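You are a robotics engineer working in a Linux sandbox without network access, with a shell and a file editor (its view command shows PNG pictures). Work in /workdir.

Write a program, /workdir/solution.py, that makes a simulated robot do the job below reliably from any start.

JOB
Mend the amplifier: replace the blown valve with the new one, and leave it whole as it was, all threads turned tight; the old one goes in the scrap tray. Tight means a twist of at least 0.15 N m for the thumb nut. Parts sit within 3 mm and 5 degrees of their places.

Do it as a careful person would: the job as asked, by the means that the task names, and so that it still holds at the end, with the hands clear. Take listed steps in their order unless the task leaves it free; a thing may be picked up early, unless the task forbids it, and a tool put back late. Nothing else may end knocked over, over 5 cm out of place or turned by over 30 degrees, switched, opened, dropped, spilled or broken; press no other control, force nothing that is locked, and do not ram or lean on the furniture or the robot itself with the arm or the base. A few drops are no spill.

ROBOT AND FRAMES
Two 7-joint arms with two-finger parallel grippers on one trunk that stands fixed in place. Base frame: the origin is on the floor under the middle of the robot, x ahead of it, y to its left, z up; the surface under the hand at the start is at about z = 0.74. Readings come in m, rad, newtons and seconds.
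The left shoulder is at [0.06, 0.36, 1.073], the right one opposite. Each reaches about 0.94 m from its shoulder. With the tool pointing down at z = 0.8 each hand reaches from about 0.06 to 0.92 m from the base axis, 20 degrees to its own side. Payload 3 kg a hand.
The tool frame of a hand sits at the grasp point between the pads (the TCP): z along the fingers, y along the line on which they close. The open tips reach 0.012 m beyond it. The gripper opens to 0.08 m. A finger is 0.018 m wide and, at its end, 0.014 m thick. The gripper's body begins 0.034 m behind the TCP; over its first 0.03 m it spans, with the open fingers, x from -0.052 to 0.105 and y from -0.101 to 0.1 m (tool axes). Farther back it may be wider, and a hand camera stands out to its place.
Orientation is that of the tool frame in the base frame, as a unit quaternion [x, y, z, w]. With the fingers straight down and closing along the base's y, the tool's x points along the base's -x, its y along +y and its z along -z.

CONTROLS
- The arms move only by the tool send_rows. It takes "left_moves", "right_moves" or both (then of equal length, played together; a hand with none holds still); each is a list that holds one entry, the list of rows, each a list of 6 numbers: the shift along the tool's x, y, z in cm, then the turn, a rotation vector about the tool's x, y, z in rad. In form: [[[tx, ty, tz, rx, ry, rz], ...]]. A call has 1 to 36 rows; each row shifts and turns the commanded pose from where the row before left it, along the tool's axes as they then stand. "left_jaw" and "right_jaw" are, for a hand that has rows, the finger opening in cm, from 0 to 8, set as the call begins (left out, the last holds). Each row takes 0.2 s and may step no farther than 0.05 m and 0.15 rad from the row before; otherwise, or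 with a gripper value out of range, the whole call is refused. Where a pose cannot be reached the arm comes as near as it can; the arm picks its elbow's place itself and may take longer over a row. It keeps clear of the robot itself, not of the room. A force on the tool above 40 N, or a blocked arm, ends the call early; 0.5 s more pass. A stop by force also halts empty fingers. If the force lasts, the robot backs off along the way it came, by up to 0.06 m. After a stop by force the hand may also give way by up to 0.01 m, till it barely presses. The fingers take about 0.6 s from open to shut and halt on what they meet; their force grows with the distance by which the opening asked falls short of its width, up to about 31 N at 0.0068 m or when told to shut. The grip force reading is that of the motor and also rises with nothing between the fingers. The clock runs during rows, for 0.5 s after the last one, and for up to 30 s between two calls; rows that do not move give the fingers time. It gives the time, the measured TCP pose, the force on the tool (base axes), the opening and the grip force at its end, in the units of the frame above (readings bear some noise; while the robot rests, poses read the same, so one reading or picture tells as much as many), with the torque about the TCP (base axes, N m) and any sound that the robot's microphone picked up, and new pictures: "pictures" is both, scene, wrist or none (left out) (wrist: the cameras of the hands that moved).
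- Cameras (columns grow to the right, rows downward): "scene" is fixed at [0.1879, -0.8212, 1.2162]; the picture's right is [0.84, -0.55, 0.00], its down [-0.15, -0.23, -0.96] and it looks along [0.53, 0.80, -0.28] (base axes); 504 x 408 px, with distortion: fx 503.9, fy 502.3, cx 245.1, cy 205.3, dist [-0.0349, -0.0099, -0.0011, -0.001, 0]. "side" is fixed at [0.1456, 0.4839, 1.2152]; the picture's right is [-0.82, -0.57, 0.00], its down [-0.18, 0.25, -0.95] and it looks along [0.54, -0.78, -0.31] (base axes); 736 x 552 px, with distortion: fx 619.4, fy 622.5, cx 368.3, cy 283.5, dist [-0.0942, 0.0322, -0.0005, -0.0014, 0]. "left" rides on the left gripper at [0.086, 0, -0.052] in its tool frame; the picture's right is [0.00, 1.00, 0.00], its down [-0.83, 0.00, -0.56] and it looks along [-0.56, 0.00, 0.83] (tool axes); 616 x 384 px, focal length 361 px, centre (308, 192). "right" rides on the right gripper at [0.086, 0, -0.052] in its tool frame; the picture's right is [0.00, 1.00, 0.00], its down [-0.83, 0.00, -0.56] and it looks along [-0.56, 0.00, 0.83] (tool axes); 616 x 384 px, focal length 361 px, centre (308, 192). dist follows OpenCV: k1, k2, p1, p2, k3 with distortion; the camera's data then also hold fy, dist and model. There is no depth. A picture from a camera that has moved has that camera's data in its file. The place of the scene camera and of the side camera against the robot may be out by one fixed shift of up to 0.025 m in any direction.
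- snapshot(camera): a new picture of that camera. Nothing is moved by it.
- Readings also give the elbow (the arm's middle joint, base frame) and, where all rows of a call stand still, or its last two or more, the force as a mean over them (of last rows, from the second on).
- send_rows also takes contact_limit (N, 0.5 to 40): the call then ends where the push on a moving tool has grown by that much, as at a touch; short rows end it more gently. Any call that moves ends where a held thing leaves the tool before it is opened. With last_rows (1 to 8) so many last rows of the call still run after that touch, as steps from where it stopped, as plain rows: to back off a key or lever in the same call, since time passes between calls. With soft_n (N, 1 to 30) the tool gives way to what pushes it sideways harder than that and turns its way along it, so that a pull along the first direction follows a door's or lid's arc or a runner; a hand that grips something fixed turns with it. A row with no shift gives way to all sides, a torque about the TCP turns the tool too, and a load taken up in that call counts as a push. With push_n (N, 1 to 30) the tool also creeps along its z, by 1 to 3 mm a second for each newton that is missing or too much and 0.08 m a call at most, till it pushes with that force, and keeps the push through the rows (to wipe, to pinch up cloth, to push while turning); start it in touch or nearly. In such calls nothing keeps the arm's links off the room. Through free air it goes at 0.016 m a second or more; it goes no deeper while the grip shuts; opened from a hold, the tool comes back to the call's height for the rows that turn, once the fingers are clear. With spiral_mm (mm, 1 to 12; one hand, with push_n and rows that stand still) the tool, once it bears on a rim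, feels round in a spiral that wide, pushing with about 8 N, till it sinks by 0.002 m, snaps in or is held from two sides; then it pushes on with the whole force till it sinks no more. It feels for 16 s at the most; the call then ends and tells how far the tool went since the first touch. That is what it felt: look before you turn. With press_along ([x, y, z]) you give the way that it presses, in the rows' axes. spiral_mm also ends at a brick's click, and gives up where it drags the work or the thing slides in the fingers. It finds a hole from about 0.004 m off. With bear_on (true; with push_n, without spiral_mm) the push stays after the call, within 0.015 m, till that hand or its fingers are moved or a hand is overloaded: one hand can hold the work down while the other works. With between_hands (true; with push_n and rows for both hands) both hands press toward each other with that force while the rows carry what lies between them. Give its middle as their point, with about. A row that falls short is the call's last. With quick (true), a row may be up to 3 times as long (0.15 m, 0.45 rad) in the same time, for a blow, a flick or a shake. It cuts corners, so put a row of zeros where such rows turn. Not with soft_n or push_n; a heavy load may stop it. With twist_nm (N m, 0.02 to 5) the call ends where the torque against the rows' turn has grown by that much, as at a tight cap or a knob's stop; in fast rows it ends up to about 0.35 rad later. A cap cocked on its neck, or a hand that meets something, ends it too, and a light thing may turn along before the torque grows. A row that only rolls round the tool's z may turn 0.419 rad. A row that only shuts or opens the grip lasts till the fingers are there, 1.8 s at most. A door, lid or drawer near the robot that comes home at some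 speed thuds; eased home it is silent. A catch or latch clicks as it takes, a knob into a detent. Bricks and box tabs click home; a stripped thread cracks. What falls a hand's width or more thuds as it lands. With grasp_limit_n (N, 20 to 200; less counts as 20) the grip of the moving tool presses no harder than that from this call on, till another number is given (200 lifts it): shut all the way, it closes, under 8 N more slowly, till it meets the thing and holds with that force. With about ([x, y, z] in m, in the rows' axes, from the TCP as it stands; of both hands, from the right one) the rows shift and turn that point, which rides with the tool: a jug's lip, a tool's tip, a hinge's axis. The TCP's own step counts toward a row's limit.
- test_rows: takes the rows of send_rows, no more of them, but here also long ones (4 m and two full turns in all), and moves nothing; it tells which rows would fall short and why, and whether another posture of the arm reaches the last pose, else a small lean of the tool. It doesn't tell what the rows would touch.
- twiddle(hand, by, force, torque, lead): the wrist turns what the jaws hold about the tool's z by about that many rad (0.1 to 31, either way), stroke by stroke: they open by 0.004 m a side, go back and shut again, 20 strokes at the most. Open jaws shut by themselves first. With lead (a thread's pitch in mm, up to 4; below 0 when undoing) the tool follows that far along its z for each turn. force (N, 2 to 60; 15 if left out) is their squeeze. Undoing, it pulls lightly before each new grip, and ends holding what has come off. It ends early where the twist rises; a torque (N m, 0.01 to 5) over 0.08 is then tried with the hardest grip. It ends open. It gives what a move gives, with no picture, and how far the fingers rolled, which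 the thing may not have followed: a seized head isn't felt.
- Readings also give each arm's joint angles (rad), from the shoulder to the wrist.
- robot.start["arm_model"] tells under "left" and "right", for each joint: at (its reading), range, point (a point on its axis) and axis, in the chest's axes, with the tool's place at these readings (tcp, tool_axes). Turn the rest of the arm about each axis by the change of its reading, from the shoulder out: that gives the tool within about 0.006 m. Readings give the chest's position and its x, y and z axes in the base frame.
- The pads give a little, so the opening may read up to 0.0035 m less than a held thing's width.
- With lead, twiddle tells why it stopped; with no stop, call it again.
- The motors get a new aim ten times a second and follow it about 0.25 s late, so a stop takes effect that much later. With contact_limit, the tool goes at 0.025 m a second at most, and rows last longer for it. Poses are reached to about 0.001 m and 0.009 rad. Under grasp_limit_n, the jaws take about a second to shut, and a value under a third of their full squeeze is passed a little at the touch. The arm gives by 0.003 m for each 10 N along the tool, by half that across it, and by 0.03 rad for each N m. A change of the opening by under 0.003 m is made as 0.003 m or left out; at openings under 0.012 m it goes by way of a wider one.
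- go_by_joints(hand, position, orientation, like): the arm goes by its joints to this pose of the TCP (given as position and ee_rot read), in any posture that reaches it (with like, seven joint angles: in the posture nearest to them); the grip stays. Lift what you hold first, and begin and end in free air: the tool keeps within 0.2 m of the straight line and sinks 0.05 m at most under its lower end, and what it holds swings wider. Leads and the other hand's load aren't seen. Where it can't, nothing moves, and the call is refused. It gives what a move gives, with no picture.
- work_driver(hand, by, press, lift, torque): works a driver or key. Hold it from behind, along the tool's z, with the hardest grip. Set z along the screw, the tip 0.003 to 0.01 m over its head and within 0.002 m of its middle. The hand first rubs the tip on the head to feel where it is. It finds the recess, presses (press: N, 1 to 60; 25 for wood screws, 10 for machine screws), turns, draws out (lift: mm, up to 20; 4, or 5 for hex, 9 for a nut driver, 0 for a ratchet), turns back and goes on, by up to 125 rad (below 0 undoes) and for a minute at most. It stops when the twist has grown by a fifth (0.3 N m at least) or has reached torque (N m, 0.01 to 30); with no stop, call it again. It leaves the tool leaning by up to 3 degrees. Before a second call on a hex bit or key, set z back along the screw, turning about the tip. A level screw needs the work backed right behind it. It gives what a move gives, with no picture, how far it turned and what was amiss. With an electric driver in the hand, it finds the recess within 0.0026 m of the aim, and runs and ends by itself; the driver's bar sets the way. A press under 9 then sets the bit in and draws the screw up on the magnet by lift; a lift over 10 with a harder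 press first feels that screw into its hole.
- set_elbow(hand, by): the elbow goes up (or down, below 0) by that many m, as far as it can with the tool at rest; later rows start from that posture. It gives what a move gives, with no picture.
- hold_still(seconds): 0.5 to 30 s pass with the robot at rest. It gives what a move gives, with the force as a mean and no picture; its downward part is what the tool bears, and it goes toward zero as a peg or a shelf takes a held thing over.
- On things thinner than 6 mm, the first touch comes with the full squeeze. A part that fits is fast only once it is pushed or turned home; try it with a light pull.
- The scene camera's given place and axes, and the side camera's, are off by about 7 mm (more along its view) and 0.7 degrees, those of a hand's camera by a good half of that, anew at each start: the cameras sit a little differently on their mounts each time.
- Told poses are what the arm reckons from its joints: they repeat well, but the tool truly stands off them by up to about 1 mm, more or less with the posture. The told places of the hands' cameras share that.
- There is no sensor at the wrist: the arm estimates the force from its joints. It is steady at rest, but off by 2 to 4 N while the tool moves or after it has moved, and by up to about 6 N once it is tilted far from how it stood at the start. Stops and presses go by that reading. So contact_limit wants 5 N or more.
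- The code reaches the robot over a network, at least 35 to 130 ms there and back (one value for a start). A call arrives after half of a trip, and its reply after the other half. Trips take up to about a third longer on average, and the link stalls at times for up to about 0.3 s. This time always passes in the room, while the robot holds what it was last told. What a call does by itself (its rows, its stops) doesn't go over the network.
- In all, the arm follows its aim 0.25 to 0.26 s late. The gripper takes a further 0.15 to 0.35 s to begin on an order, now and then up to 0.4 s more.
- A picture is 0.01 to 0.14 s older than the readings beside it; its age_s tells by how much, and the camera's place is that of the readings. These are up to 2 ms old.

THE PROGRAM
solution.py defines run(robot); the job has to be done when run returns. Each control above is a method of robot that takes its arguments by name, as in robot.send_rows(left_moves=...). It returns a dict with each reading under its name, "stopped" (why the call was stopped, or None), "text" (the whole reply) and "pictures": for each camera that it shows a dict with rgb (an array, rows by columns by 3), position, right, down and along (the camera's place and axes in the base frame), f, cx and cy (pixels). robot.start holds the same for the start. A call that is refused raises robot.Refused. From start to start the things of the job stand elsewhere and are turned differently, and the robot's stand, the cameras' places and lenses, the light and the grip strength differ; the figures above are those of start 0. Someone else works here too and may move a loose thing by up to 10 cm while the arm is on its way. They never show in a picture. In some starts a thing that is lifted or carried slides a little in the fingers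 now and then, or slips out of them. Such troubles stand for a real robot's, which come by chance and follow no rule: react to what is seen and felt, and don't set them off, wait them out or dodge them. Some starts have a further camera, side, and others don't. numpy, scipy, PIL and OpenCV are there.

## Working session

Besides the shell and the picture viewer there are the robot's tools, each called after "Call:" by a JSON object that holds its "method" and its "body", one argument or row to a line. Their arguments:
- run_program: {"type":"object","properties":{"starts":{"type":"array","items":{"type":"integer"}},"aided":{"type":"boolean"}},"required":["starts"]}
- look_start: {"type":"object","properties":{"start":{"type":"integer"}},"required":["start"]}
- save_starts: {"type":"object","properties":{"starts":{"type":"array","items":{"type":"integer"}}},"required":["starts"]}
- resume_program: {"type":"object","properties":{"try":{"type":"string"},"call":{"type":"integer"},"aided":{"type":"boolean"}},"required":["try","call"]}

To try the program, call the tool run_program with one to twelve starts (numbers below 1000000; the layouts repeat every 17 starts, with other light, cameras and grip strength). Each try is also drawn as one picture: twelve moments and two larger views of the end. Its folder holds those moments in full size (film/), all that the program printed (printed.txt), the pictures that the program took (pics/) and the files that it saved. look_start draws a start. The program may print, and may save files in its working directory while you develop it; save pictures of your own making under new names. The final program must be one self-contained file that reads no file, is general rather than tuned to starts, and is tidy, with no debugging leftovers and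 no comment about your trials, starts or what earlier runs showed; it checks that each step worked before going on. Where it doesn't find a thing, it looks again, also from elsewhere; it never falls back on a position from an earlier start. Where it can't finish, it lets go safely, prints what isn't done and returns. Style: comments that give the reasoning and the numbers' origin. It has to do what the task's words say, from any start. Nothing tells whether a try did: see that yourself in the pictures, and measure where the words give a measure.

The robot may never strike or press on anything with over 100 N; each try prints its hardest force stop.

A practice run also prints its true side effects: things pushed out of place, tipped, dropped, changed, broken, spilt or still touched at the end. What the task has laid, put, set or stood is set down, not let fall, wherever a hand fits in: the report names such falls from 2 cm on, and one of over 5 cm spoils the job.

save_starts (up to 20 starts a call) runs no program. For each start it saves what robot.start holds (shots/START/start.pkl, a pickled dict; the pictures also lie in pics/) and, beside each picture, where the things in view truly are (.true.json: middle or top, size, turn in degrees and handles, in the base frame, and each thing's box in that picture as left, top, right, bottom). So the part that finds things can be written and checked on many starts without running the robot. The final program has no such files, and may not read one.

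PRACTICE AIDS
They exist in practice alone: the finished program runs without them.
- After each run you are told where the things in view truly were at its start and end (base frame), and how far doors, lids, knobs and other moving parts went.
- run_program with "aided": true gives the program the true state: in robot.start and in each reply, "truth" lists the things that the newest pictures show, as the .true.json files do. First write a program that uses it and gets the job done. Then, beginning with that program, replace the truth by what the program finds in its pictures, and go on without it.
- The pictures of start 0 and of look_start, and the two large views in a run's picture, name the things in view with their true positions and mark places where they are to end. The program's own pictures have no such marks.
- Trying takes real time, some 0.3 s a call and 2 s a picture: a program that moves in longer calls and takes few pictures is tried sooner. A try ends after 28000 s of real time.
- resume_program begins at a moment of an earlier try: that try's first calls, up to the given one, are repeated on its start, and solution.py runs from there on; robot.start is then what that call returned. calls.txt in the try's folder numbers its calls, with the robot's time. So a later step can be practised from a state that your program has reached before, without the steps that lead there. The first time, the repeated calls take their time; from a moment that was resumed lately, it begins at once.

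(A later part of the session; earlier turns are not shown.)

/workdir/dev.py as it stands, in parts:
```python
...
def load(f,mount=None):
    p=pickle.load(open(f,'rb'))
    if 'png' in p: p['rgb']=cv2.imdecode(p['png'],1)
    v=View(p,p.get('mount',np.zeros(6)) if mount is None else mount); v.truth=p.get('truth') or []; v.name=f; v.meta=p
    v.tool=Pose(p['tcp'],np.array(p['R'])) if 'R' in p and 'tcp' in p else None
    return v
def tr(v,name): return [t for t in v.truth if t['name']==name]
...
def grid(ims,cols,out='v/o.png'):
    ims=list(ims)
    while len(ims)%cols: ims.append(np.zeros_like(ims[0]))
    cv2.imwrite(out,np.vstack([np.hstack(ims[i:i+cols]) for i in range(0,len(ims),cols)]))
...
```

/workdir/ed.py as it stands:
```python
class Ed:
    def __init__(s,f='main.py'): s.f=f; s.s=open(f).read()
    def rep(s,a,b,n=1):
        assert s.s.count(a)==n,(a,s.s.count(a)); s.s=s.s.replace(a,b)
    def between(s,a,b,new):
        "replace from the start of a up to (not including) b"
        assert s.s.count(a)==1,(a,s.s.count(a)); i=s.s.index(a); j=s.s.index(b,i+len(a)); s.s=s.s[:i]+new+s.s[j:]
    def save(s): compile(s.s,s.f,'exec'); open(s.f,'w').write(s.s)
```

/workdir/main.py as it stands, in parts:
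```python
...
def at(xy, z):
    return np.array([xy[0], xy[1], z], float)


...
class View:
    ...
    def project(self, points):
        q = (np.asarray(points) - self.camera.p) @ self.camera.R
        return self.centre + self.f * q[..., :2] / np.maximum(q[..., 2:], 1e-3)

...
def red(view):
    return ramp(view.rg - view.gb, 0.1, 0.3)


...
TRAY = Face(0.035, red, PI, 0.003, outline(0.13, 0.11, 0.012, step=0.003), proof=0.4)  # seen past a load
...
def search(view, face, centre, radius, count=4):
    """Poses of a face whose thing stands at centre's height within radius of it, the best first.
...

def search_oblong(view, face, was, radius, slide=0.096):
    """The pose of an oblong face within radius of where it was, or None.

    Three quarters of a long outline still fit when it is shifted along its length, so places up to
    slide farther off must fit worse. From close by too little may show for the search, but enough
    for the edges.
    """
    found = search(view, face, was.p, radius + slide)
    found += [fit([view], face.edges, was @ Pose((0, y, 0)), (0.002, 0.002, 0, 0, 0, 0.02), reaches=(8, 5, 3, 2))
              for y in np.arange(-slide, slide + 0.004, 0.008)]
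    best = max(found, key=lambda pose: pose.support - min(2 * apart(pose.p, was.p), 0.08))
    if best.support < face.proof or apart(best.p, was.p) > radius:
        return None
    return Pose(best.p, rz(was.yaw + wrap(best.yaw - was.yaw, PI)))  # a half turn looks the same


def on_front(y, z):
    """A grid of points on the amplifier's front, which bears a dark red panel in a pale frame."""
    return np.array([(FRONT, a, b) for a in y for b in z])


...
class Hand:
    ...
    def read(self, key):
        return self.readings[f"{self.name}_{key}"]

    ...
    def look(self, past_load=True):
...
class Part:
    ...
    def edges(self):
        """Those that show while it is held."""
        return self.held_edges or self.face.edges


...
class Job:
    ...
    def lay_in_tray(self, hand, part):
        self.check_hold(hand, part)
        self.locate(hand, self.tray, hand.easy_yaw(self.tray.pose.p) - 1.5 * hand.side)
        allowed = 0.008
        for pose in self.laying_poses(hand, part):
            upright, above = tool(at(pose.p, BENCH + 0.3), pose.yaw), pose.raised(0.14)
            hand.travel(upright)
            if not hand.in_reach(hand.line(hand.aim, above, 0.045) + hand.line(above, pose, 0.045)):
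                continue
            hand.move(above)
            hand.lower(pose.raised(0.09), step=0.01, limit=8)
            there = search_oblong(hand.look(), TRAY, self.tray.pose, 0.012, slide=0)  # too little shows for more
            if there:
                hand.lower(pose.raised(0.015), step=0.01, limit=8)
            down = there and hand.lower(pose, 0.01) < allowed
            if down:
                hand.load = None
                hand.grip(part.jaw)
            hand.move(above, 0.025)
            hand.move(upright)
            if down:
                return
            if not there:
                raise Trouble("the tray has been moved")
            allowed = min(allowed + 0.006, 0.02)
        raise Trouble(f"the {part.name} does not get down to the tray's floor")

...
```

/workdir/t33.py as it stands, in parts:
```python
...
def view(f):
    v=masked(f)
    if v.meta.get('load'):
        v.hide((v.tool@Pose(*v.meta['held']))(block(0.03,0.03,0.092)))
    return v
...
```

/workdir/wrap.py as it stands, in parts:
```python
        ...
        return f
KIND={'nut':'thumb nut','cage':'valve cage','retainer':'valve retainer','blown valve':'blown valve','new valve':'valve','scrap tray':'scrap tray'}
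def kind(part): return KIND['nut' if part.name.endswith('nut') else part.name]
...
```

```bash
cd /workdir; python - <<'E'
from ed import Ed
e=Ed()
e.rep('''def on_front(y, z):''','''def tray_is_there(view, tray):
    """Past a held valve too little of the rim shows for a fit, but the red has to end where the tray does."""
    corners = [at(p, z) for p in TRAY.loops[0] for z in (0, TRAY.height)]
    hull = cv2.convexHull(np.round(view.project(tray(corners))).astype(np.int32))
    inside = cv2.fillConvexPoly(np.zeros(view.light.shape, np.uint8), hull, 1)
    depth = cv2.distanceTransform(inside, cv2.DIST_L2, 5) - cv2.distanceTransform(1 - inside, cv2.DIST_L2, 5)
    # Bands 9 to 21 pixels within and without; its place may be 6 mm, or 9 pixels, off.
    within, without = (np.average(red(view), weights=view.usable * (abs(depth - d) < 6) + 1e-6) for d in (15, -15))
    return within - without > 0.65


def on_front(y, z):''')
e.rep('''search_oblong(hand.look(), TRAY, self.tray.pose, 0.012, slide=0)  # too little shows for more''','''tray_is_there(hand.look(), self.tray.pose)''')
e.rep('''def search_oblong(view, face, was, radius, slide=0.096):''','''def search_oblong(view, face, was, radius):''')
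e.rep('''    slide farther off must fit worse. From close by too little may show for the search, but enough
    for the edges.
    """
    found = search(view, face, was.p, radius + slide)
''','''    0.1 m farther off must fit worse. From close by too little may show for the search, but enough
    for the edges.
    """
    found = search(view, face, was.p, radius + 0.096)
''')
e.rep('''for y in np.arange(-slide, slide + 0.004, 0.008)]''','''for y in 0.008 * np.arange(-12, 13)]''')
e.save()
E
grep -H "DROP\|FALLEN\|fell and" runs/0[23]*_start*/log.txt | sed 's/runs.//; s/.log.txt: *//' | cut -c1-260
```

```text
020_start0FALLEN right cage nut at [0.4158, 0.2703, 0.747] yaw -0.0 tilt 0.0 ERR [-0.2, 0.3, 0.0] yaw 159.0 truetilt 0
021_start1FALLEN cage at [0.6576, 0.005, 0.8645] yaw -0.0 tilt 0.0 ERR [0.6, 0.0, 0.5] yaw -0.0 truetilt 0
022_start1FALLEN retainer at [0.6565, 0.0046, 0.884] yaw 0.1 tilt 0.0 ERR [0.5, -0.4, 0.0] yaw 0.1 truetilt 0
022_start1FALLEN right cage nut at [0.5455, -0.0968, 0.751] yaw 100.7 tilt 0.0 ERR [-110.5, -101.8, -144.0] yaw 37.7 truetilt 0
022_start1FALLEN right cage nut at [0.5454, -0.0967, 0.751] yaw -0.0 tilt 0.0 ERR [-110.6, -101.7, -144.0] yaw -63.0 truetilt 0
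022_start1FALLEN right cage nut at [0.5456, -0.0969, 0.751] yaw -0.0 tilt 0.0 ERR [-110.4, -101.9, -144.0] yaw -63.0 truetilt 0
022_start1FALLEN right cage nut at [0.5453, -0.0963, 0.751] yaw -0.0 tilt 0.0 ERR [-110.7, -101.3, -144.0] yaw -63.0 truetilt 0
022_start4FALLEN retainer at [0.7067, -0.1938, 0.884] yaw 0.4 tilt 0.0 ERR [0.7, 1.2, 0.0] yaw 0.4 truetilt 0
026_start1FALLEN cage at [0.6566, 0.0051, 0.8645] yaw -0.0 tilt 0.0 ERR [0.6, -0.9, 0.5] yaw -0.0 truetilt 0
026_start10FALLEN right cage nut at [0.4523, 0.1983, 0.7426] yaw -58.3 tilt 0.0
026_start10FALLEN right cage nut at [0.4521, 0.198, 0.7431] yaw -0.0 tilt 0.0
026_start10FALLEN right cage nut at [0.433, 0.1279, 0.743] yaw -0.0 tilt 0.0 ERR [1.0, -0.1, -4.0] yaw 58.0 truetilt 180
026_start10FALLEN right cage nut at [0.4319, 0.1218, 0.7438] yaw -0.0 tilt 0.0 ERR [-0.1, -6.2, -3.2] yaw 58.0 truetilt 180
026_start10FALLEN right cage nut at [0.433, 0.1274, 0.7433] yaw -0.0 tilt 0.0 ERR [1.0, -0.6, -3.7] yaw 58.0 truetilt 180
026_start13FALLEN retainer's nut at [0.7054, 0.0544, 0.9006] yaw -70.1 tilt 0.0 ERR [-0.6, -0.6, -0.4] yaw -134.1 truetilt 0
026_start4FALLEN new valve at [0.5892, -0.2708, 0.7949] yaw -24.6 tilt 0.0 ERR [0.2, 1.2, 0.9] yaw 3.4 truetilt 0
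026_start4FALLEN new valve at [0.5891, -0.2707, 0.7947] yaw -25.7 tilt 0.0 ERR [0.1, 1.3, 0.7] yaw 2.3 truetilt 0
026_start9FALLEN cage at [0.5138, 0.2805, 0.8145] yaw 85.7 tilt 0.0 ERR [-0.2, 1.5, 0.5] yaw -0.3 truetilt 0
026_start9FALLEN retainer's nut at [0.4789, 0.0749, 0.7434] yaw -84.6 tilt 0.0
026_start9FALLEN retainer's nut at [0.5603, 0.1487, 0.747] yaw -0.0 tilt 0.0 ERR [-0.7, -1.3, 0.0] yaw -144.0 truetilt 0
026_start9FALLEN left cage nut at [0.4899, 0.109, 0.7427] yaw -0.0 tilt 0.0 ERR [-0.1, -2.0, -4.3] yaw 83.0 truetilt 180
028_start10TROUBLE the right cage nut fell and is not to be found
028_start10TROUBLE the right cage nut fell and is not to be found
028_start10TROUBLE the right cage nut fell and is not to be found
028_start10TROUBLE the right cage nut fell and is not to be found
028_start10TROUBLE the right cage nut fell and is not to be found
028_start10TROUBLE the right cage nut fell and is not to be found
028_start10raise Trouble(f"the {part.name} fell and is not to be found")
028_start10main.Trouble: the right cage nut fell and is not to be found
029_start10FALLEN right cage nut at [0.657, -0.095, 0.922] yaw -0.0 tilt 0.0 ERR [1.0, 1.0, -6.0] yaw -53.0 truetilt 0
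030_start101FALLEN retainer's nut at [0.6546, -0.2452, 0.9009] yaw -64.2 tilt 0.0 ERR [-0.4, -0.2, -0.1] yaw -105.2 truetilt 0
030_start102FALLEN retainer at [0.5494, 0.1393, 0.744] yaw -0.1 tilt 0.0 ERR [-0.6, 0.3, 0.0] yaw -0.1 truetilt 0
030_start107FALLEN cage at [0.6566, 0.0058, 0.8645] yaw -0.6 tilt 0.0 ERR [0.6, -0.2, 0.5] yaw 0.4 truetilt 0
030_start108FALLEN left cage nut at [0.6446, 0.2979, 0.7434] yaw 0.0 tilt 0.0 ERR [-0.4, -1.1, -3.6] yaw 104.0 truetilt 180
030_start111FALLEN left cage nut at [0.5994, -0.1799, 0.747] yaw -122.4 tilt 0.0 ERR [-0.6, 0.1, 0.0] yaw 103.6 truetilt 0
030_start111FALLEN retainer's nut at [0.6007, 0.087, 0.747] yaw -114.5 tilt 0.0 ERR [-0.3, -0.0, 0.0] yaw 74.5 truetilt 0
030_start111FALLEN retainer at [0.5611, 0.151, 0.744] yaw 89.1 tilt 0.0 ERR [0.1, -0.0, 0.0] yaw 0.1 truetilt 0
031_start0DROP right cage nut [0.6344, -0.0389, 0.9739] down>carry>travel>move [([0.706, -0.195, 0.895], 0), ([0.706, -0.094, 0.922], 0), ([0.646, -0.078, 0.747], 0)]
031_start0FALLEN right cage nut at [0.6446, -0.0774, 0.747] yaw -89.7 tilt 0.0 ERR [-1.4, 0.6, 0.0] yaw -9.7 truetilt 0
031_start1DROP left cage nut [0.6562, 0.1059, 0.9736] down>carry>travel>move [([0.656, 0.005, 0.895], 0), ([0.656, 0.106, 0.928], 0), ([0.489, -0.011, 0.747], 0)]
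031_start1FALLEN left cage nut at [0.6563, 0.1063, 0.9282] yaw -75.7 tilt 0.0 ERR [0.3, 0.3, 0.2] yaw 54.3 truetilt 0
031_start1DROP retainer's nut [0.6564, 0.0054, 0.9738] carry>travel>rise>move [([0.656, 0.005, 0.901], 0), ([0.66, 0.291, 0.747], 0), ([0.489, -0.011, 0.747], 0)]
031_start1FALLEN retainer's nut at [0.6563, 0.005, 0.9007] yaw -0.0 tilt 0.0 ERR [0.3, -0.0, -0.3] yaw 99.0 truetilt 0
031_start1FALLEN retainer at [0.6566, 0.0048, 0.884] yaw 0.2 tilt 0.0 ERR [0.6, -0.2, 0.0] yaw 0.2 truetilt 0
031_start1DROP retainer [0.6561, 0.0048, 0.9723] seat>carry>travel>move [([0.528, -0.043, 0.744], 0)]
031_start1FALLEN retainer at [0.5292, -0.0437, 0.744] yaw -85.5 tilt 0.0 ERR [1.2, -0.7, 0.0] yaw 0.5 truetilt 0
031_start1FALLEN retainer at [0.529, -0.0434, 0.744] yaw -85.5 tilt 0.0 ERR [1.0, -0.4, 0.0] yaw 0.5 truetilt 0
031_start1FALLEN retainer at [0.5288, -0.0434, 0.744] yaw -85.7 tilt 0.0 ERR [0.8, -0.4, 0.0] yaw 0.3 truetilt 0
031_start1FALLEN retainer at [0.529, -0.0435, 0.744] yaw -85.5 tilt 0.0 ERR [1.0, -0.5, 0.0] yaw 0.5 truetilt 0
031_start1FALLEN retainer at [0.5291, -0.0435, 0.744] yaw -85.9 tilt 0.0 ERR [1.1, -0.5, 0.0] yaw 0.1 truetilt 0
031_start10DROP right cage nut [0.6308, -0.0625, 0.9741] down>carry>travel>move [([0.656, 0.005, 0.895], 0), ([0.656, 0.106, 0.922], 0), ([0.656, -0.096, 0.928], 0)]
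031_start10FALLEN right cage nut at [0.6571, -0.0953, 0.9282] yaw -94.8 tilt 0.0 ERR [1.1, 0.7, 0.2] yaw 61.2 truetilt 0
031_start10DROP left cage nut [0.4397, 0.3795, 0.9736] down>carry>travel>move [([0.656, 0.005, 0.895], 0), ([0.482, 0.326, 0.747], 0), ([0.498, 0.101, 0.747], 0)]
031_start10FALLEN left cage nut at [0.4816, 0.327, 0.747] yaw -96.6 tilt 0.0 ERR [-0.4, 1.0, 0.0] yaw 86.4 truetilt 0
031_start10DROP cage [0.6603, 0.3096, 1.0998] down>carry>travel>move [([0.742, 0.328, 0.814], 0)]
031_start10FALLEN cage at [0.7432, 0.324, 0.8145] yaw 95.1 tilt 0.0 ERR [1.2, -4.0, 0.5] yaw 0.1 truetilt 0
031_start10DROP retainer's nut [0.4094, 0.4302, 0.784] own>carry>travel>lower [([0.41, 0.43, 0.747], 0), ([0.44, 0.38, 0.747], 0), ([0.498, 0.101, 0.747], 0)]
031_start10FALLEN retainer's nut at [0.4099, 0.4309, 0.747] yaw -91.8 tilt 0.0 ERR [-0.1, 0.9, 0.0] yaw 97.2 truetilt 0
031_start10DROP retainer [0.656, 0.0057, 0.9728] carry>travel>rise>move [([0.656, 0.005, 0.884], 0)]
031_start10FALLEN retainer at [0.6564, 0.005, 0.884] yaw -0.1 tilt 0.0 ERR [0.4, -0.0, 0.0] yaw -0.1 truetilt 0
031_start10FALLEN retainer's nut at [0.3166, 0.5229, 0.747] yaw -0.0 tilt 0.0 ERR [-0.4, -0.1, 0.0] yaw -170.0 truetilt 180
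031_start10DROP retainer's nut [0.3165, 0.5231, 0.9471] carry>travel>rise>move [([0.321, 0.526, 0.747], 180), ([0.44, 0.38, 0.747], 0), ([0.498, 0.101, 0.747], 0)]
031_start10FALLEN retainer's nut at [0.3242, 0.5259, 0.738] yaw -0.0 tilt 0.0 ERR [3.2, -0.1, -9.0] yaw -169.0 truetilt 180
031_start10TROUBLE the retainer's nut fell and is not to be found
031_start10TROUBLE the retainer's nut fell and is not to be found
031_start10TROUBLE the retainer's nut fell and is not to be found
031_start11DROP right cage nut [0.5904, 0.0895, 0.9129] own>carry>travel>lower [([0.656, -0.195, 0.895], 0), ([0.656, -0.094, 0.922], 0), ([0.59, 0.09, 0.747], 0)]
031_start11FALLEN right cage nut at [0.5884, 0.0911, 0.747] yaw -111.4 tilt 0.0 ERR [-1.6, 1.1, 0.0] yaw 94.6 truetilt 0
031_start11DROP left cage nut [0.6598, 0.0902, 0.784] own>carry>travel>lower [([0.656, -0.195, 0.895], 0), ([0.659, 0.089, 0.747], 0), ([0.59, 0.089, 0.747], 0)]
031_start11FALLEN left cage nut at [0.658, 0.0902, 0.747] yaw -131.8 tilt 0.0 ERR [-1.0, 1.2, 0.0] yaw 94.2 truetilt 0
031_start11DROP cage [0.3695, 0.2299, 1.0991] down>carry>travel>move [([0.293, 0.297, 0.773], 90)]
031_start11FALLEN cage at [0.3777, 0.0601, 0.8359] yaw 0.3 tilt 0.0 ERR [84.7, -236.9, 62.9] yaw -16.7 truetilt 90
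031_start11TROUBLE the cage fell and is not to be found
031_start11FALLEN cage at [0.3139, -0.1679, 0.8421] yaw 0.4 tilt 0.0 ERR [20.9, -464.9, 69.1] yaw -16.6 truetilt 90
031_start11FALLEN cage at [0.3604, -0.3906, 0.8222] yaw 0.3 tilt 0.0 ERR [67.4, -687.6, 49.2] yaw -16.7 truetilt 90
031_start11TROUBLE the cage fell and is not to be found
031_start2DROP right cage nut [0.6315, -0.0328, 0.9742] down>carry>travel>move [([0.706, 0.055, 0.895], 0), ([0.706, 0.156, 0.922], 0), ([0.68, -0.043, 0.922], 0)]
031_start2FALLEN right cage nut at [0.68, -0.044, 0.922] yaw -106.0 tilt 0.0 ERR [-0.0, -1.0, 0.0] yaw 97.0 truetilt 0
031_start2DROP left cage nut [0.5286, 0.4094, 0.7842] own>carry>travel>lower [([0.706, 0.055, 0.895], 0), ([0.528, 0.41, 0.747], 0), ([0.52, -0.011, 0.747], 0)]
031_start2FALLEN left cage nut at [0.5276, 0.41, 0.747] yaw -43.6 tilt 0.0 ERR [-0.4, 0.0, 0.0] yaw 94.4 truetilt 0
031_start2DROP cage [0.706, 0.098, 1.1003] down>carry>travel>move [([0.706, 0.055, 0.962], 0)]
031_start2FALLEN cage at [0.6886, 0.0556, 0.9026] yaw 14.8 tilt 0.0 ERR [-17.4, 0.6, -59.4] yaw -0.2 truetilt 0
031_start2FALLEN cage at [0.6745, 0.0857, 0.8799] yaw 1.4 tilt 0.0 ERR [-19.5, 38.7, 7.9] yaw 0.4 truetilt 17
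031_start3DROP right cage nut [0.5997, -0.09, 0.9736] down>carry>travel>move []
031_start3FALLEN right cage nut at [0.6838, 0.0276, 0.7425] yaw -112.8 tilt 0.0
031_start4DROP right cage nut [0.5396, -0.1501, 0.8883] own>carry>travel>lower [([0.706, -0.195, 0.895], 0), ([0.706, -0.094, 0.922], 0), ([0.54, -0.151, 0.747], 0)]
031_start4FALLEN right cage nut at [0.5401, -0.15, 0.747] yaw -113.0 tilt 0.0 ERR [0.1, 1.0, 0.0] yaw -0.0 truetilt 0
031_start4FALLEN left cage nut at [0.7066, -0.0931, 0.9278] yaw -0.0 tilt 0.0 ERR [0.6, 0.9, -0.2] yaw 97.0 truetilt 0
031_start4DROP retainer's nut [0.6894, -0.1567, 0.9734] down>carry>travel>move [([0.706, -0.195, 0.901], 0), ([0.589, 0.089, 0.747], 0), ([0.54, -0.15, 0.747], 0)]
031_start4FALLEN retainer's nut at [0.7068, -0.194, 0.9007] yaw -63.8 tilt 0.0 ERR [0.8, 1.0, -0.3] yaw 76.2 truetilt 0
031_start4DROP retainer's nut [0.7076, -0.1929, 0.9278] eat>carry>travel>lower [([0.706, -0.195, 0.901], 0), ([0.589, 0.089, 0.747], 0), ([0.54, -0.15, 0.747], 0)]
031_start4FALLEN retainer's nut at [0.7065, -0.1939, 0.9007] yaw -120.5 tilt 0.0 ERR [0.5, 1.1, -0.3] yaw -108.5 truetilt 0
031_start4DROP right cage nut [0.6726, -0.2661, 0.9745] seat>carry>travel>move [([0.706, -0.195, 0.895], 0), ([0.589, 0.089, 0.747], 0), ([0.63, -0.232, 0.747], 0)]
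031_start4FALLEN right cage nut at [0.6307, -0.2311, 0.747] yaw -31.6 tilt 0.0 ERR [0.7, 0.9, 0.0] yaw 99.4 truetilt 0
031_start5DROP right cage nut [0.5383, -0.0996, 0.9733] down>carry>travel>move [([0.656, 0.005, 0.895], 0), ([0.656, 0.106, 0.922], 0), ([0.578, -0.094, 0.747], 0)]
031_start5FALLEN right cage nut at [0.5762, -0.0948, 0.747] yaw -125.1 tilt 0.0 ERR [-1.8, -0.8, 0.0] yaw 83.9 truetilt 0
031_start6DROP right cage nut [0.657, -0.0119, 0.9737] down>carry>travel>move [([0.656, 0.005, 0.895], 0), ([0.656, 0.106, 0.922], 0), ([0.641, -0.056, 0.922], 180)]
031_start6FALLEN right cage nut at [0.6411, -0.0561, 0.922] yaw -38.2 tilt 0.0 ERR [0.1, -0.1, 0.0] yaw -31.2 truetilt 180
031_start7DROP left cage nut [0.6598, 0.1301, 0.8793] own>carry>travel>lower [([0.656, -0.145, 0.895], 0), ([0.659, 0.13, 0.747], 0), ([0.498, -0.15, 0.747], 0)]
031_start7FALLEN left cage nut at [0.6591, 0.1302, 0.747] yaw -124.6 tilt 0.0 ERR [0.1, 0.2, 0.0] yaw 99.4 truetilt 0
031_start7DROP cage [0.3801, 0.2711, 1.0537] own>carry>travel>lower [([0.379, 0.315, 0.814], 0)]
031_start7FALLEN cage at [0.3813, 0.3147, 0.8145] yaw -7.8 tilt 0.0 ERR [2.3, -0.3, 0.5] yaw 0.2 truetilt 0
031_start7DROP retainer's nut [0.6552, -0.1461, 0.9738] carry>travel>rise>move [([0.656, -0.145, 0.901], 0), ([0.659, 0.13, 0.747], 0), ([0.498, -0.15, 0.747], 0)]
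031_start7FALLEN retainer's nut at [0.6552, -0.1469, 0.9009] yaw -0.1 tilt 0.0 ERR [-0.8, -1.9, -0.1] yaw 96.9 truetilt 0
031_start7DROP retainer [0.6555, -0.1453, 0.973] carry>travel>rise>move [([0.656, -0.145, 0.884], 0)]
031_start7FALLEN retainer at [0.6556, -0.1464, 0.884] yaw -0.1 tilt 0.0 ERR [-0.4, -1.4, 0.0] yaw -0.1 truetilt 0
031_start7DROP retainer [0.6569, -0.147, 0.9176] eat>carry>travel>lower [([0.655, -0.145, 0.884], 1)]
031_start7FALLEN retainer at [0.6549, -0.1466, 0.884] yaw -1.3 tilt 0.0 ERR [-0.1, -1.6, 0.0] yaw -0.3 truetilt 1
031_start7DROP retainer's nut [0.6141, -0.0287, 0.9749] seat>carry>travel>move [([0.597, 0.021, 0.747], 0), ([0.659, 0.13, 0.747], 0), ([0.498, -0.15, 0.747], 0)]
031_start7FALLEN retainer's nut at [0.5968, 0.0192, 0.747] yaw -32.8 tilt 0.0 ERR [-0.2, -1.8, 0.0] yaw -161.8 truetilt 0
031_start8DROP right cage nut [0.5683, 0.0003, 0.9746] down>carry>travel>move [([0.706, -0.195, 0.895], 0), ([0.706, -0.094, 0.922], 0), ([0.575, -0.016, 0.747], 0)]
031_start8FALLEN right cage nut at [0.5744, -0.0162, 0.747] yaw -83.3 tilt 0.0 ERR [-0.6, -0.2, 0.0] yaw 90.7 truetilt 0
031_start8DROP retainer's nut [0.7045, -0.1963, 0.9743] seat>carry>travel>move []
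031_start8FALLEN retainer's nut at [0.7255, -0.3829, 0.747] yaw -30.8 tilt 0.0
031_start9DROP cage [0.603, 0.057, 1.0996] down>carry>travel>move [([0.628, 0.097, 0.773], 90)]
031_start9FALLEN cage at [0.6479, 0.0291, 0.8423] yaw -90.1 tilt 0.0 ERR [19.9, -67.9, 69.3] yaw -0.1 truetilt 90
031_start9FALLEN cage at [0.5751, 0.0372, 0.8185] yaw -90.2 tilt 0.0 ERR [-52.9, -59.8, 45.5] yaw -0.2 truetilt 90
031_start9FALLEN cage at [0.6143, 0.0381, 0.8185] yaw -90.5 tilt 0.0 ERR [-13.7, -58.9, 45.5] yaw -0.5 truetilt 90
031_start9FALLEN cage at [0.6168, 0.0392, 0.8145] yaw -89.4 tilt 0.0 ERR [-11.2, -57.8, 41.5] yaw 0.6 truetilt 90
031_start9TROUBLE the cage fell and is not to be found
032_start0DROP right cage nut [0.5983, 0.0892, 0.8306] own>carry>travel>lower [([0.706, -0.195, 0.895], 0), ([0.706, -0.094, 0.922], 0), ([0.597, 0.091, 0.747], 0)]
032_start0FALLEN right cage nut at [0.597, 0.0914, 0.747] yaw -112.2 tilt 0.0 ERR [-0.0, 0.4, 0.0] yaw -0.2 truetilt 0
032_start0DROP retainer's nut [0.5671, -0.0328, 0.9739] down>carry>travel>move [([0.601, -0.071, 0.751], 0), ([0.48, 0.2, 0.747], 0), ([0.601, 0.09, 0.747], 0)]
032_start0FALLEN retainer's nut at [0.6015, -0.0701, 0.751] yaw -130.5 tilt 0.0 ERR [0.5, 0.9, 0.0] yaw 90.5 truetilt 0
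032_start1DROP left cage nut [0.5596, 0.29, 0.9744] down>carry>travel>move [([0.656, 0.005, 0.895], 0), ([0.551, 0.311, 0.747], 0), ([0.618, 0.291, 0.747], 0)]
032_start1FALLEN left cage nut at [0.5508, 0.3119, 0.747] yaw -126.8 tilt 0.0 ERR [-0.2, 0.9, 0.0] yaw 103.2 truetilt 0
032_start1FALLEN retainer's nut at [0.6562, 0.0053, 0.9008] yaw 0.0 tilt 0.0 ERR [0.2, 0.3, -0.2] yaw 106.0 truetilt 0
032_start1DROP retainer's nut [0.5696, 0.1996, 0.8246] own>carry>travel>lower [([0.57, 0.2, 0.747], 0), ([0.561, 0.29, 0.747], 0), ([0.618, 0.291, 0.747], 0)]
032_start1FALLEN retainer's nut at [0.57, 0.2008, 0.747] yaw -112.0 tilt 0.0 ERR [0.0, 0.8, 0.0] yaw 108.0 truetilt 0
032_start1DROP retainer [0.6564, 0.0045, 0.973] carry>travel>rise>move [([0.656, 0.005, 0.884], 0)]
032_start1FALLEN retainer at [0.6568, 0.0046, 0.884] yaw 0.1 tilt 0.0 ERR [0.8, -0.4, 0.0] yaw 0.1 truetilt 0
032_start1DROP retainer [0.4292, 0.3194, 0.8897] carry>travel>rise>move [([0.439, 0.319, 0.744], 0)]
032_start1FALLEN retainer at [0.4391, 0.3182, 0.744] yaw 91.2 tilt 0.0 ERR [0.1, -0.8, 0.0] yaw 0.2 truetilt 0
032_start1DROP retainer's nut [0.6563, 0.0045, 0.9266] eat>carry>travel>lower [([0.656, 0.005, 0.901], 0), ([0.561, 0.29, 0.747], 0), ([0.618, 0.291, 0.747], 0)]
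032_start1FALLEN retainer's nut at [0.6561, 0.0051, 0.9008] yaw -76.4 tilt 0.0 ERR [0.1, 0.1, -0.2] yaw -47.4 truetilt 0
032_start10DROP left cage nut [0.4095, 0.3881, 0.9739] down>carry>travel>move [([0.656, 0.005, 0.895], 0), ([0.394, 0.405, 0.747], 0), ([0.498, 0.099, 0.747], 0)]
032_start10FALLEN left cage nut at [0.3936, 0.4054, 0.747] yaw -111.9 tilt 0.0 ERR [-0.4, 0.4, 0.0] yaw 102.1 truetilt 0
032_start10DROP retainer's nut [0.6557, 0.0054, 0.9735] carry>travel>rise>move [([0.656, 0.005, 0.901], 0), ([0.41, 0.391, 0.747], 0), ([0.498, 0.099, 0.747], 0)]
032_start10FALLEN retainer's nut at [0.6561, 0.006, 0.9009] yaw 0.0 tilt 0.0 ERR [0.1, 1.0, -0.1] yaw 98.0 truetilt 0
032_start10DROP retainer [0.6563, 0.006, 0.9266] eat>carry>travel>lower [([0.655, 0.006, 0.884], 0)]
032_start10FALLEN retainer at [0.6551, 0.0056, 0.884] yaw 0.2 tilt 0.0 ERR [0.1, -0.4, 0.0] yaw 0.2 truetilt 0
032_start10FALLEN retainer's nut at [0.4926, 0.3029, 0.747] yaw -68.5 tilt 0.0 ERR [-0.4, 0.9, 0.0] yaw 171.5 truetilt 0
032_start10DROP retainer's nut [0.4096, 0.4512, 0.856] own>carry>travel>lower [([0.409, 0.452, 0.747], 0), ([0.41, 0.391, 0.747], 0), ([0.498, 0.099, 0.747], 0)]
032_start10FALLEN retainer's nut at [0.4085, 0.4519, 0.747] yaw -44.9 tilt 0.0 ERR [-0.5, -0.1, 0.0] yaw -128.9 truetilt 0
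032_start12DROP cage [0.5061, 0.2687, 1.1001] down>carry>travel>move [([0.625, 0.242, 0.801], 90)]
032_start12TROUBLE the cage fell and is not to be found
032_start12TROUBLE the cage fell and is not to be found
032_start12TROUBLE the cage fell and is not to be found
032_start12TROUBLE the cage fell and is not to be found
032_start12TROUBLE the cage fell and is not to be found
032_start13DROP retainer's nut [0.7056, 0.0548, 0.9739] carry>travel>rise>move [([0.706, 0.055, 0.901], 0), ([0.69, 0.33, 0.747], 0), ([0.551, 0.14, 0.747], 0)]
032_start13FALLEN retainer's nut at [0.7058, 0.055, 0.9005] yaw -0.0 tilt 0.0 ERR [-0.2, 0.0, -0.5] yaw 93.0 truetilt 0
032_start13DROP retainer [0.5799, 0.23, 0.8871] own>carry>travel>lower [([0.579, 0.232, 0.744], 0)]
032_start13FALLEN retainer at [0.5789, 0.2316, 0.744] yaw 90.9 tilt 0.0 ERR [-0.1, -0.4, 0.0] yaw -0.1 truetilt 0
032_start13DROP retainer [0.5789, 0.2298, 0.9728] seat>carry>travel>move [([0.579, 0.228, 0.744], 0)]
032_start13FALLEN retainer at [0.5791, 0.2275, 0.744] yaw 60.5 tilt 0.0 ERR [0.1, -0.5, 0.0] yaw -0.5 truetilt 0
032_start13DROP left cage nut [0.6887, 0.3292, 0.9185] carry>travel>rise>move [([0.706, 0.055, 0.895], 0), ([0.689, 0.33, 0.747], 0), ([0.705, -0.046, 0.922], 0)]
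032_start13FALLEN left cage nut at [0.6886, 0.3294, 0.747] yaw -0.1 tilt 0.0 ERR [-0.4, -0.6, 0.0] yaw -148.1 truetilt 0
032_start16FALLEN retainer's nut at [0.5491, 0.0292, 0.747] yaw -150.7 tilt 0.0 ERR [-0.9, 0.2, 0.0] yaw 110.3 truetilt 0
032_start16DROP retainer's nut [0.5497, 0.0309, 0.9164] own>carry>travel>lower [([0.55, 0.03, 0.747], 0), ([0.61, 0.03, 0.747], 0), ([0.512, -0.311, 0.747], 0)]
032_start16FALLEN retainer's nut at [0.5492, 0.0302, 0.747] yaw -74.9 tilt 0.0 ERR [-0.8, 0.2, 0.0] yaw -97.9 truetilt 0
032_start16DROP retainer [0.5201, -0.2409, 0.9729] carry>travel>rise>move [([0.522, -0.242, 0.744], 0)]
032_start16FALLEN retainer at [0.5221, -0.2418, 0.744] yaw -92.6 tilt 0.0 ERR [0.1, 0.2, 0.0] yaw 0.4 truetilt 0
032_start16FALLEN retainer's nut at [0.5296, 0.004, 0.747] yaw -0.1 tilt 0.0 ERR [-0.4, 1.0, 0.0] yaw -155.1 truetilt 180
032_start16DROP right cage nut [0.6197, -0.3365, 0.9746] seat>carry>travel>move [([0.656, -0.245, 0.895], 0), ([0.61, 0.03, 0.747], 0), ([0.589, -0.328, 0.747], 0)]
032_start16FALLEN right cage nut at [0.5882, -0.3279, 0.747] yaw -82.0 tilt 0.0 ERR [-0.8, 0.1, 0.0] yaw -125.0 truetilt 0
032_start3DROP left cage nut [0.6195, 0.0295, 0.9436] own>carry>travel>lower [([0.755, -0.145, 0.895], 0), ([0.569, 0.125, 0.747], 180), ([0.609, -0.03, 0.747], 0)]
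032_start3FALLEN left cage nut at [0.5689, 0.1235, 0.747] yaw -123.3 tilt 0.0 ERR [-0.1, -1.5, 0.0] yaw 140.7 truetilt 180
032_start3FALLEN retainer's nut at [0.6377, -0.0916, 0.747] yaw 166.3 tilt 0.0 ERR [-0.3, -1.6, 0.0] yaw 128.3 truetilt 0
032_start3DROP retainer [0.7567, -0.1456, 0.9722] seat>carry>travel>move [([0.68, -0.115, 0.764], 162)]
032_start3TROUBLE the retainer fell and is not to be found
032_start3TROUBLE the retainer fell and is not to be found
032_start3FALLEN retainer at [0.6809, -0.1174, 0.761] yaw 16.7 tilt 0.0 ERR [0.9, -2.4, -3.0] yaw 2.7 truetilt 162
032_start4FALLEN retainer's nut at [0.7064, -0.1939, 0.901] yaw 0.1 tilt 0.0 ERR [0.4, 1.1, -0.0] yaw 100.1 truetilt 0
032_start4DROP retainer [0.706, -0.1936, 0.9726] carry>travel>rise>move [([0.706, -0.195, 0.884], 0)]
032_start4FALLEN retainer at [0.7072, -0.1936, 0.884] yaw 0.2 tilt 0.0 ERR [1.2, 1.4, 0.0] yaw 0.2 truetilt 0
032_start4DROP retainer [0.5089, -0.19, 0.9173] carry>travel>rise>move [([0.517, -0.189, 0.744], 0)]
032_start4FALLEN retainer at [0.5179, -0.1883, 0.744] yaw 1.0 tilt 0.0 ERR [0.9, 0.7, 0.0] yaw 0.0 truetilt 0
032_start4FALLEN retainer's nut at [0.5623, -0.3904, 0.747] yaw -0.0 tilt 0.0 ERR [0.3, 0.6, 0.0] yaw -106.0 truetilt 0
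032_start4FALLEN retainer's nut at [0.5623, -0.3903, 0.747] yaw -0.0 tilt 0.0 ERR [0.3, 0.7, 0.0] yaw -106.0 truetilt 0
032_start4FALLEN retainer's nut at [0.562, -0.3905, 0.747] yaw -0.0 tilt 0.0 ERR [0.0, 0.5, 0.0] yaw -106.0 truetilt 0
032_start4DROP retainer's nut [0.6582, -0.2578, 0.9742] seat>carry>travel>move [([0.638, -0.285, 0.747], 0), ([0.559, 0.089, 0.747], 0), ([0.56, -0.151, 0.747], 0)]
032_start4FALLEN retainer's nut at [0.638, -0.2843, 0.747] yaw -20.0 tilt 0.0 ERR [-0.0, 0.7, 0.0] yaw -110.0 truetilt 0
032_start5DROP right cage nut [0.5003, -0.1008, 0.9744] down>carry>travel>move [([0.656, 0.005, 0.895], 0), ([0.656, 0.106, 0.922], 0), ([0.523, -0.101, 0.747], 0)]
032_start5FALLEN right cage nut at [0.5219, -0.1011, 0.747] yaw -132.3 tilt 0.0 ERR [-1.1, -0.1, 0.0] yaw 87.7 truetilt 0
032_start5DROP retainer [0.39, 0.3193, 0.9251] own>carry>travel>lower [([0.311, 0.319, 0.744], 180)]
032_start5FALLEN retainer at [0.3119, 0.3176, 0.744] yaw 90.1 tilt 0.0 ERR [0.9, -1.4, 0.0] yaw -179.9 truetilt 180
032_start6DROP left cage nut [0.5998, 0.2791, 0.7843] own>carry>travel>lower [([0.656, 0.005, 0.895], 0), ([0.6, 0.279, 0.747], 0), ([0.661, 0.279, 0.747], 0)]
032_start6FALLEN left cage nut at [0.5996, 0.2792, 0.747] yaw -127.4 tilt 0.0 ERR [-0.4, 0.2, 0.0] yaw 98.6 truetilt 0
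032_start6DROP retainer's nut [0.656, 0.005, 0.9737] carry>travel>rise>move [([0.656, 0.005, 0.901], 0), ([0.6, 0.28, 0.747], 0), ([0.661, 0.279, 0.747], 0)]
032_start6FALLEN retainer's nut at [0.6563, 0.0057, 0.901] yaw 0.0 tilt 0.0 ERR [0.3, 0.7, 0.0] yaw 96.0 truetilt 0
032_start6DROP retainer [0.7333, 0.2084, 0.973] seat>carry>travel>move [([0.764, 0.247, 0.744], 0)]
032_start6FALLEN retainer at [0.7636, 0.2469, 0.744] yaw 18.4 tilt 0.0 ERR [-0.4, -0.1, 0.0] yaw 0.4 truetilt 0
032_start7DROP right cage nut [0.6555, -0.247, 0.9735] down>carry>travel>move [([0.656, -0.145, 0.895], 0), ([0.656, -0.044, 0.922], 0), ([0.656, -0.246, 0.928], 0)]
032_start7FALLEN right cage nut at [0.6556, -0.2478, 0.9278] yaw -88.9 tilt 0.0 ERR [-0.4, -1.8, -0.2] yaw 36.1 truetilt 0
032_start7DROP retainer's nut [0.5601, 0.1293, 0.9738] carry>travel>rise>move [([0.561, 0.131, 0.747], 0), ([0.71, 0.13, 0.747], 0), ([0.509, -0.169, 0.747], 0)]
032_start7FALLEN retainer's nut at [0.5608, 0.1292, 0.747] yaw -0.0 tilt 0.0 ERR [-0.2, -1.8, 0.0] yaw -135.0 truetilt 0
032_start7DROP cage [0.6555, -0.1454, 1.075] eat>carry>travel>lower [([0.655, -0.144, 0.864], 0)]
032_start7FALLEN cage at [0.6557, -0.1458, 0.8645] yaw 0.0 tilt 0.0 ERR [0.7, -1.8, 0.5] yaw 0.0 truetilt 0
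032_start7DROP right cage nut [0.5098, -0.17, 0.9736] carry>travel>rise>move [([0.656, -0.145, 0.895], 0), ([0.71, 0.13, 0.747], 0), ([0.512, -0.169, 0.747], 0)]
032_start7FALLEN right cage nut at [0.512, -0.1707, 0.747] yaw -0.0 tilt 0.0 ERR [0.0, -1.7, 0.0] yaw -86.0 truetilt 0
032_start8DROP right cage nut [0.6088, 0.0006, 0.9744] down>carry>travel>move [([0.706, -0.195, 0.895], 0), ([0.706, -0.094, 0.922], 0), ([0.607, 0.01, 0.747], 0)]
032_start8FALLEN right cage nut at [0.6065, 0.0101, 0.747] yaw -113.0 tilt 0.0 ERR [-0.5, 0.1, 0.0] yaw 92.0 truetilt 0
032_start8DROP cage [0.5597, 0.1293, 0.951] own>carry>travel>lower [([0.561, 0.129, 0.814], 0)]
032_start8FALLEN cage at [0.5603, 0.131, 0.8145] yaw -89.9 tilt 0.0 ERR [-0.7, 2.0, 0.5] yaw 0.1 truetilt 0
032_start8DROP retainer's nut [0.7054, -0.1954, 0.974] carry>travel>rise>move [([0.705, -0.195, 0.901], 0), ([0.46, 0.209, 0.747], 0), ([0.611, 0.0, 0.747], 0)]
032_start8FALLEN retainer's nut at [0.7047, -0.196, 0.9013] yaw -0.0 tilt 0.0 ERR [-0.3, -1.0, 0.3] yaw -0.0 truetilt 0
033_start0FALLEN retainer's nut at [0.592, -0.0731, 0.751] yaw -0.0 tilt 0.0 ERR [-0.0, 0.9, 0.0] yaw -139.0 truetilt 0
033_start0FALLEN retainer's nut at [0.5927, -0.0755, 0.751] yaw -0.0 tilt 0.0 ERR [-0.3, 1.5, 0.0] yaw -139.0 truetilt 0
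033_start0FALLEN retainer's nut at [0.5954, -0.0738, 0.751] yaw -0.0 tilt 0.0 ERR [-0.6, 1.2, 0.0] yaw -140.0 truetilt 0
033_start0FALLEN retainer's nut at [0.5903, -0.0738, 0.751] yaw -0.0 tilt 0.0 ERR [-0.7, 1.2, 0.0] yaw -140.0 truetilt 0
033_start0FALLEN retainer's nut at [0.5931, -0.0716, 0.751] yaw -0.0 tilt 0.0 ERR [-0.9, 1.4, 0.0] yaw -140.0 truetilt 0
034_start0FALLEN retainer's nut at [0.5892, -0.0776, 0.751] yaw -0.0 tilt 0.0 ERR [-0.8, 0.4, 0.0] yaw -139.0 truetilt 0
038_start3TROUBLE the retainer fell and is not to be found
038_start3FALLEN retainer at [0.6823, -0.1171, 0.7598] yaw 17.6 tilt 0.0 ERR [2.3, -2.1, -4.2] yaw 3.6 truetilt 162
```

```bash
cd /workdir; for r in 031_start9 031_start11 032_start12 031_start2; do echo $r; ls runs/$r/*.pkl | tail -22 | xargs -n1 basename | tr '\n' ' '; echo; done; python - <<'E'
from dev import *
ims=[]
for r in ('031_start9','031_start11','032_start12','031_start2'):
    L=open(f'runs/{r}/log.txt').read().split('DROP cage')[1]
    import re
    fs=re.findall(r'PIC (\S+)',L)[:3]
    for f in fs:
        v=load(f'runs/{r}/{f}'); im=v.rgb[:,:,::-1].astype(np.uint8).copy(); cv2.putText(im,r+f[:5],(4,16),0,0.5,(0,255,0),1); ims.append(im)
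        print(r,f,tr(v,'valve cage'))
grid(ims,3)
E
```

```text
031_start9
p062_right_views-watch.pkl p063_right_views-watch.pkl p064_right_views-watch.pkl p065_right_views-watch.pkl p066_right_views-watch.pkl p067_right_views-watch.pkl p068_right_views-watch.pkl p069_right_take-fetch.pkl p070_right_views-watch.pkl p071_right_views-watch.pkl p072_right_take-fetch.pkl p073_right_views-watch.pkl p074_right_take-fetch.pkl p075_right_views-watch.pkl p076_right_views-watch.pkl p077_right_views-watch.pkl p078_right_views-watch.pkl p079_right_views-watch.pkl p080_right_views-watch.pkl p081_right_views-watch.pkl p082_right_views-watch.pkl p083_scene_.pkl 
031_start11
p097_left_views-watch.pkl p098_left_views-watch.pkl p099_right_views-watch.pkl p100_right_views-watch.pkl p101_right_take-fetch.pkl p102_right_views-watch.pkl p103_right_views-watch.pkl p104_right_take-fetch.pkl p105_right_views-watch.pkl p106_right_views-watch.pkl p107_right_views-watch.pkl p108_right_views-watch.pkl p109_right_take-fetch.pkl p110_right_views-watch.pkl p111_right_views-watch.pkl p112_right_views-watch.pkl p113_right_views-watch.pkl p114_right_views-watch.pkl p115_right_views-watch.pkl p116_right_views-watch.pkl p117_right_views-watch.pkl p118_scene_.pkl 
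032_start12
p058_left_views-watch.pkl p059_left_views-watch.pkl p060_left_views-watch.pkl p061_left_views-watch.pkl p062_left_views-watch.pkl p063_left_views-watch.pkl p064_left_views-watch.pkl p065_left_views-watch.pkl p066_left_views-watch.pkl p067_left_views-watch.pkl p068_left_views-watch.pkl p069_left_views-watch.pkl p070_left_views-watch.pkl p071_left_views-watch.pkl p072_left_views-watch.pkl p073_left_views-watch.pkl p074_left_views-watch.pkl p075_left_views-watch.pkl p076_left_views-watch.pkl p077_left_views-watch.pkl p078_left_views-watch.pkl p079_scene_.pkl 
031_start2
p070_left_views-watch.pkl p071_left_views-watch.pkl p072_left_take-fetch.pkl p073_left_lift-note_hold.pkl p074_left_views-watch.pkl p075_left_views-watch.pkl p076_left_views-watch.pkl p077_left_take-fetch.pkl p078_left_lift-note_hold.pkl p079_left_views-watch.pkl p080_left_views-watch.pkl p081_left_views-watch.pkl p082_left_take-fetch.pkl p083_left_views-watch.pkl p084_left_take-fetch.pkl p085_left_lift-note_hold.pkl p086_left_views-watch.pkl p087_left_views-watch.pkl p088_left_views-watch.pkl p089_left_take-fetch.pkl p090_left_lift-note_hold.pkl p091_scene_.pkl 
031_start9 p027_right_views-watch.pkl [{'name': 'valve cage', 'centre': [0.628, 0.097, 0.773], 'size': [0.236, 0.066, 0.149], 'yaw': -180.0, 'tilt': 90, 'foot_top_z': [0.74, 0.806]}]
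031_start9 p028_right_views-watch.pkl [{'name': 'valve cage', 'centre': [0.628, 0.097, 0.773], 'size': [0.236, 0.066, 0.149], 'yaw': -180.0, 'tilt': 90, 'foot_top_z': [0.74, 0.806]}]
031_start9 p029_right_views-watch.pkl [{'name': 'valve cage', 'centre': [0.628, 0.097, 0.773], 'size': [0.236, 0.066, 0.149], 'yaw': -180.0, 'tilt': 90, 'foot_top_z': [0.74, 0.806]}]
031_start11 p055_left_views-watch.pkl [{'name': 'valve cage', 'centre': [0.293, 0.297, 0.773], 'size': [0.236, 0.066, 0.149], 'yaw': -73.0, 'tilt': 90, 'foot_top_z': [0.74, 0.806]}]
031_start11 p056_left_views-watch.pkl [{'name': 'valve cage', 'centre': [0.293, 0.297, 0.773], 'size': [0.236, 0.066, 0.149], 'yaw': -73.0, 'tilt': 90, 'foot_top_z': [0.74, 0.806]}]
031_start11 p057_left_views-watch.pkl [{'name': 'valve cage', 'centre': [0.293, 0.297, 0.773], 'size': [0.236, 0.066, 0.149], 'yaw': -73.0, 'tilt': 90, 'foot_top_z': [0.74, 0.806]}]
032_start12 p041_left_views-watch.pkl [{'name': 'valve cage', 'centre': [0.625, 0.242, 0.801], 'size': [0.236, 0.066, 0.149], 'yaw': -119.0, 'tilt': 90, 'foot_top_z': [0.74, 0.863]}]
032_start12 p042_left_views-watch.pkl [{'name': 'valve cage', 'centre': [0.625, 0.242, 0.801], 'size': [0.236, 0.066, 0.149], 'yaw': -119.0, 'tilt': 90, 'foot_top_z': [0.74, 0.863]}]
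032_start12 p043_left_views-watch.pkl [{'name': 'valve cage', 'centre': [0.625, 0.242, 0.801], 'size': [0.236, 0.066, 0.149], 'yaw': -119.0, 'tilt': 90, 'foot_top_z': [0.74, 0.863]}]
031_start2 p055_left_views-watch.pkl [{'name': 'valve cage', 'centre': [0.706, 0.055, 0.962], 'size': [0.236, 0.066, 0.149], 'yaw': -75.0, 'tilt': 0, 'foot_top_z': [0.888, 1.036]}]
031_start2 p056_left_views-watch.pkl [{'name': 'valve cage', 'centre': [0.706, 0.055, 0.962], 'size': [0.236, 0.066, 0.149], 'yaw': -75.0, 'tilt': 0, 'foot_top_z': [0.888, 1.036]}]
031_start2 p057_left_views-watch.pkl [{'name': 'valve cage', 'centre': [0.706, 0.055, 0.962], 'size': [0.236, 0.066, 0.149], 'yaw': -75.0, 'tilt': 0, 'foot_top_z': [0.888, 1.036]}]
```

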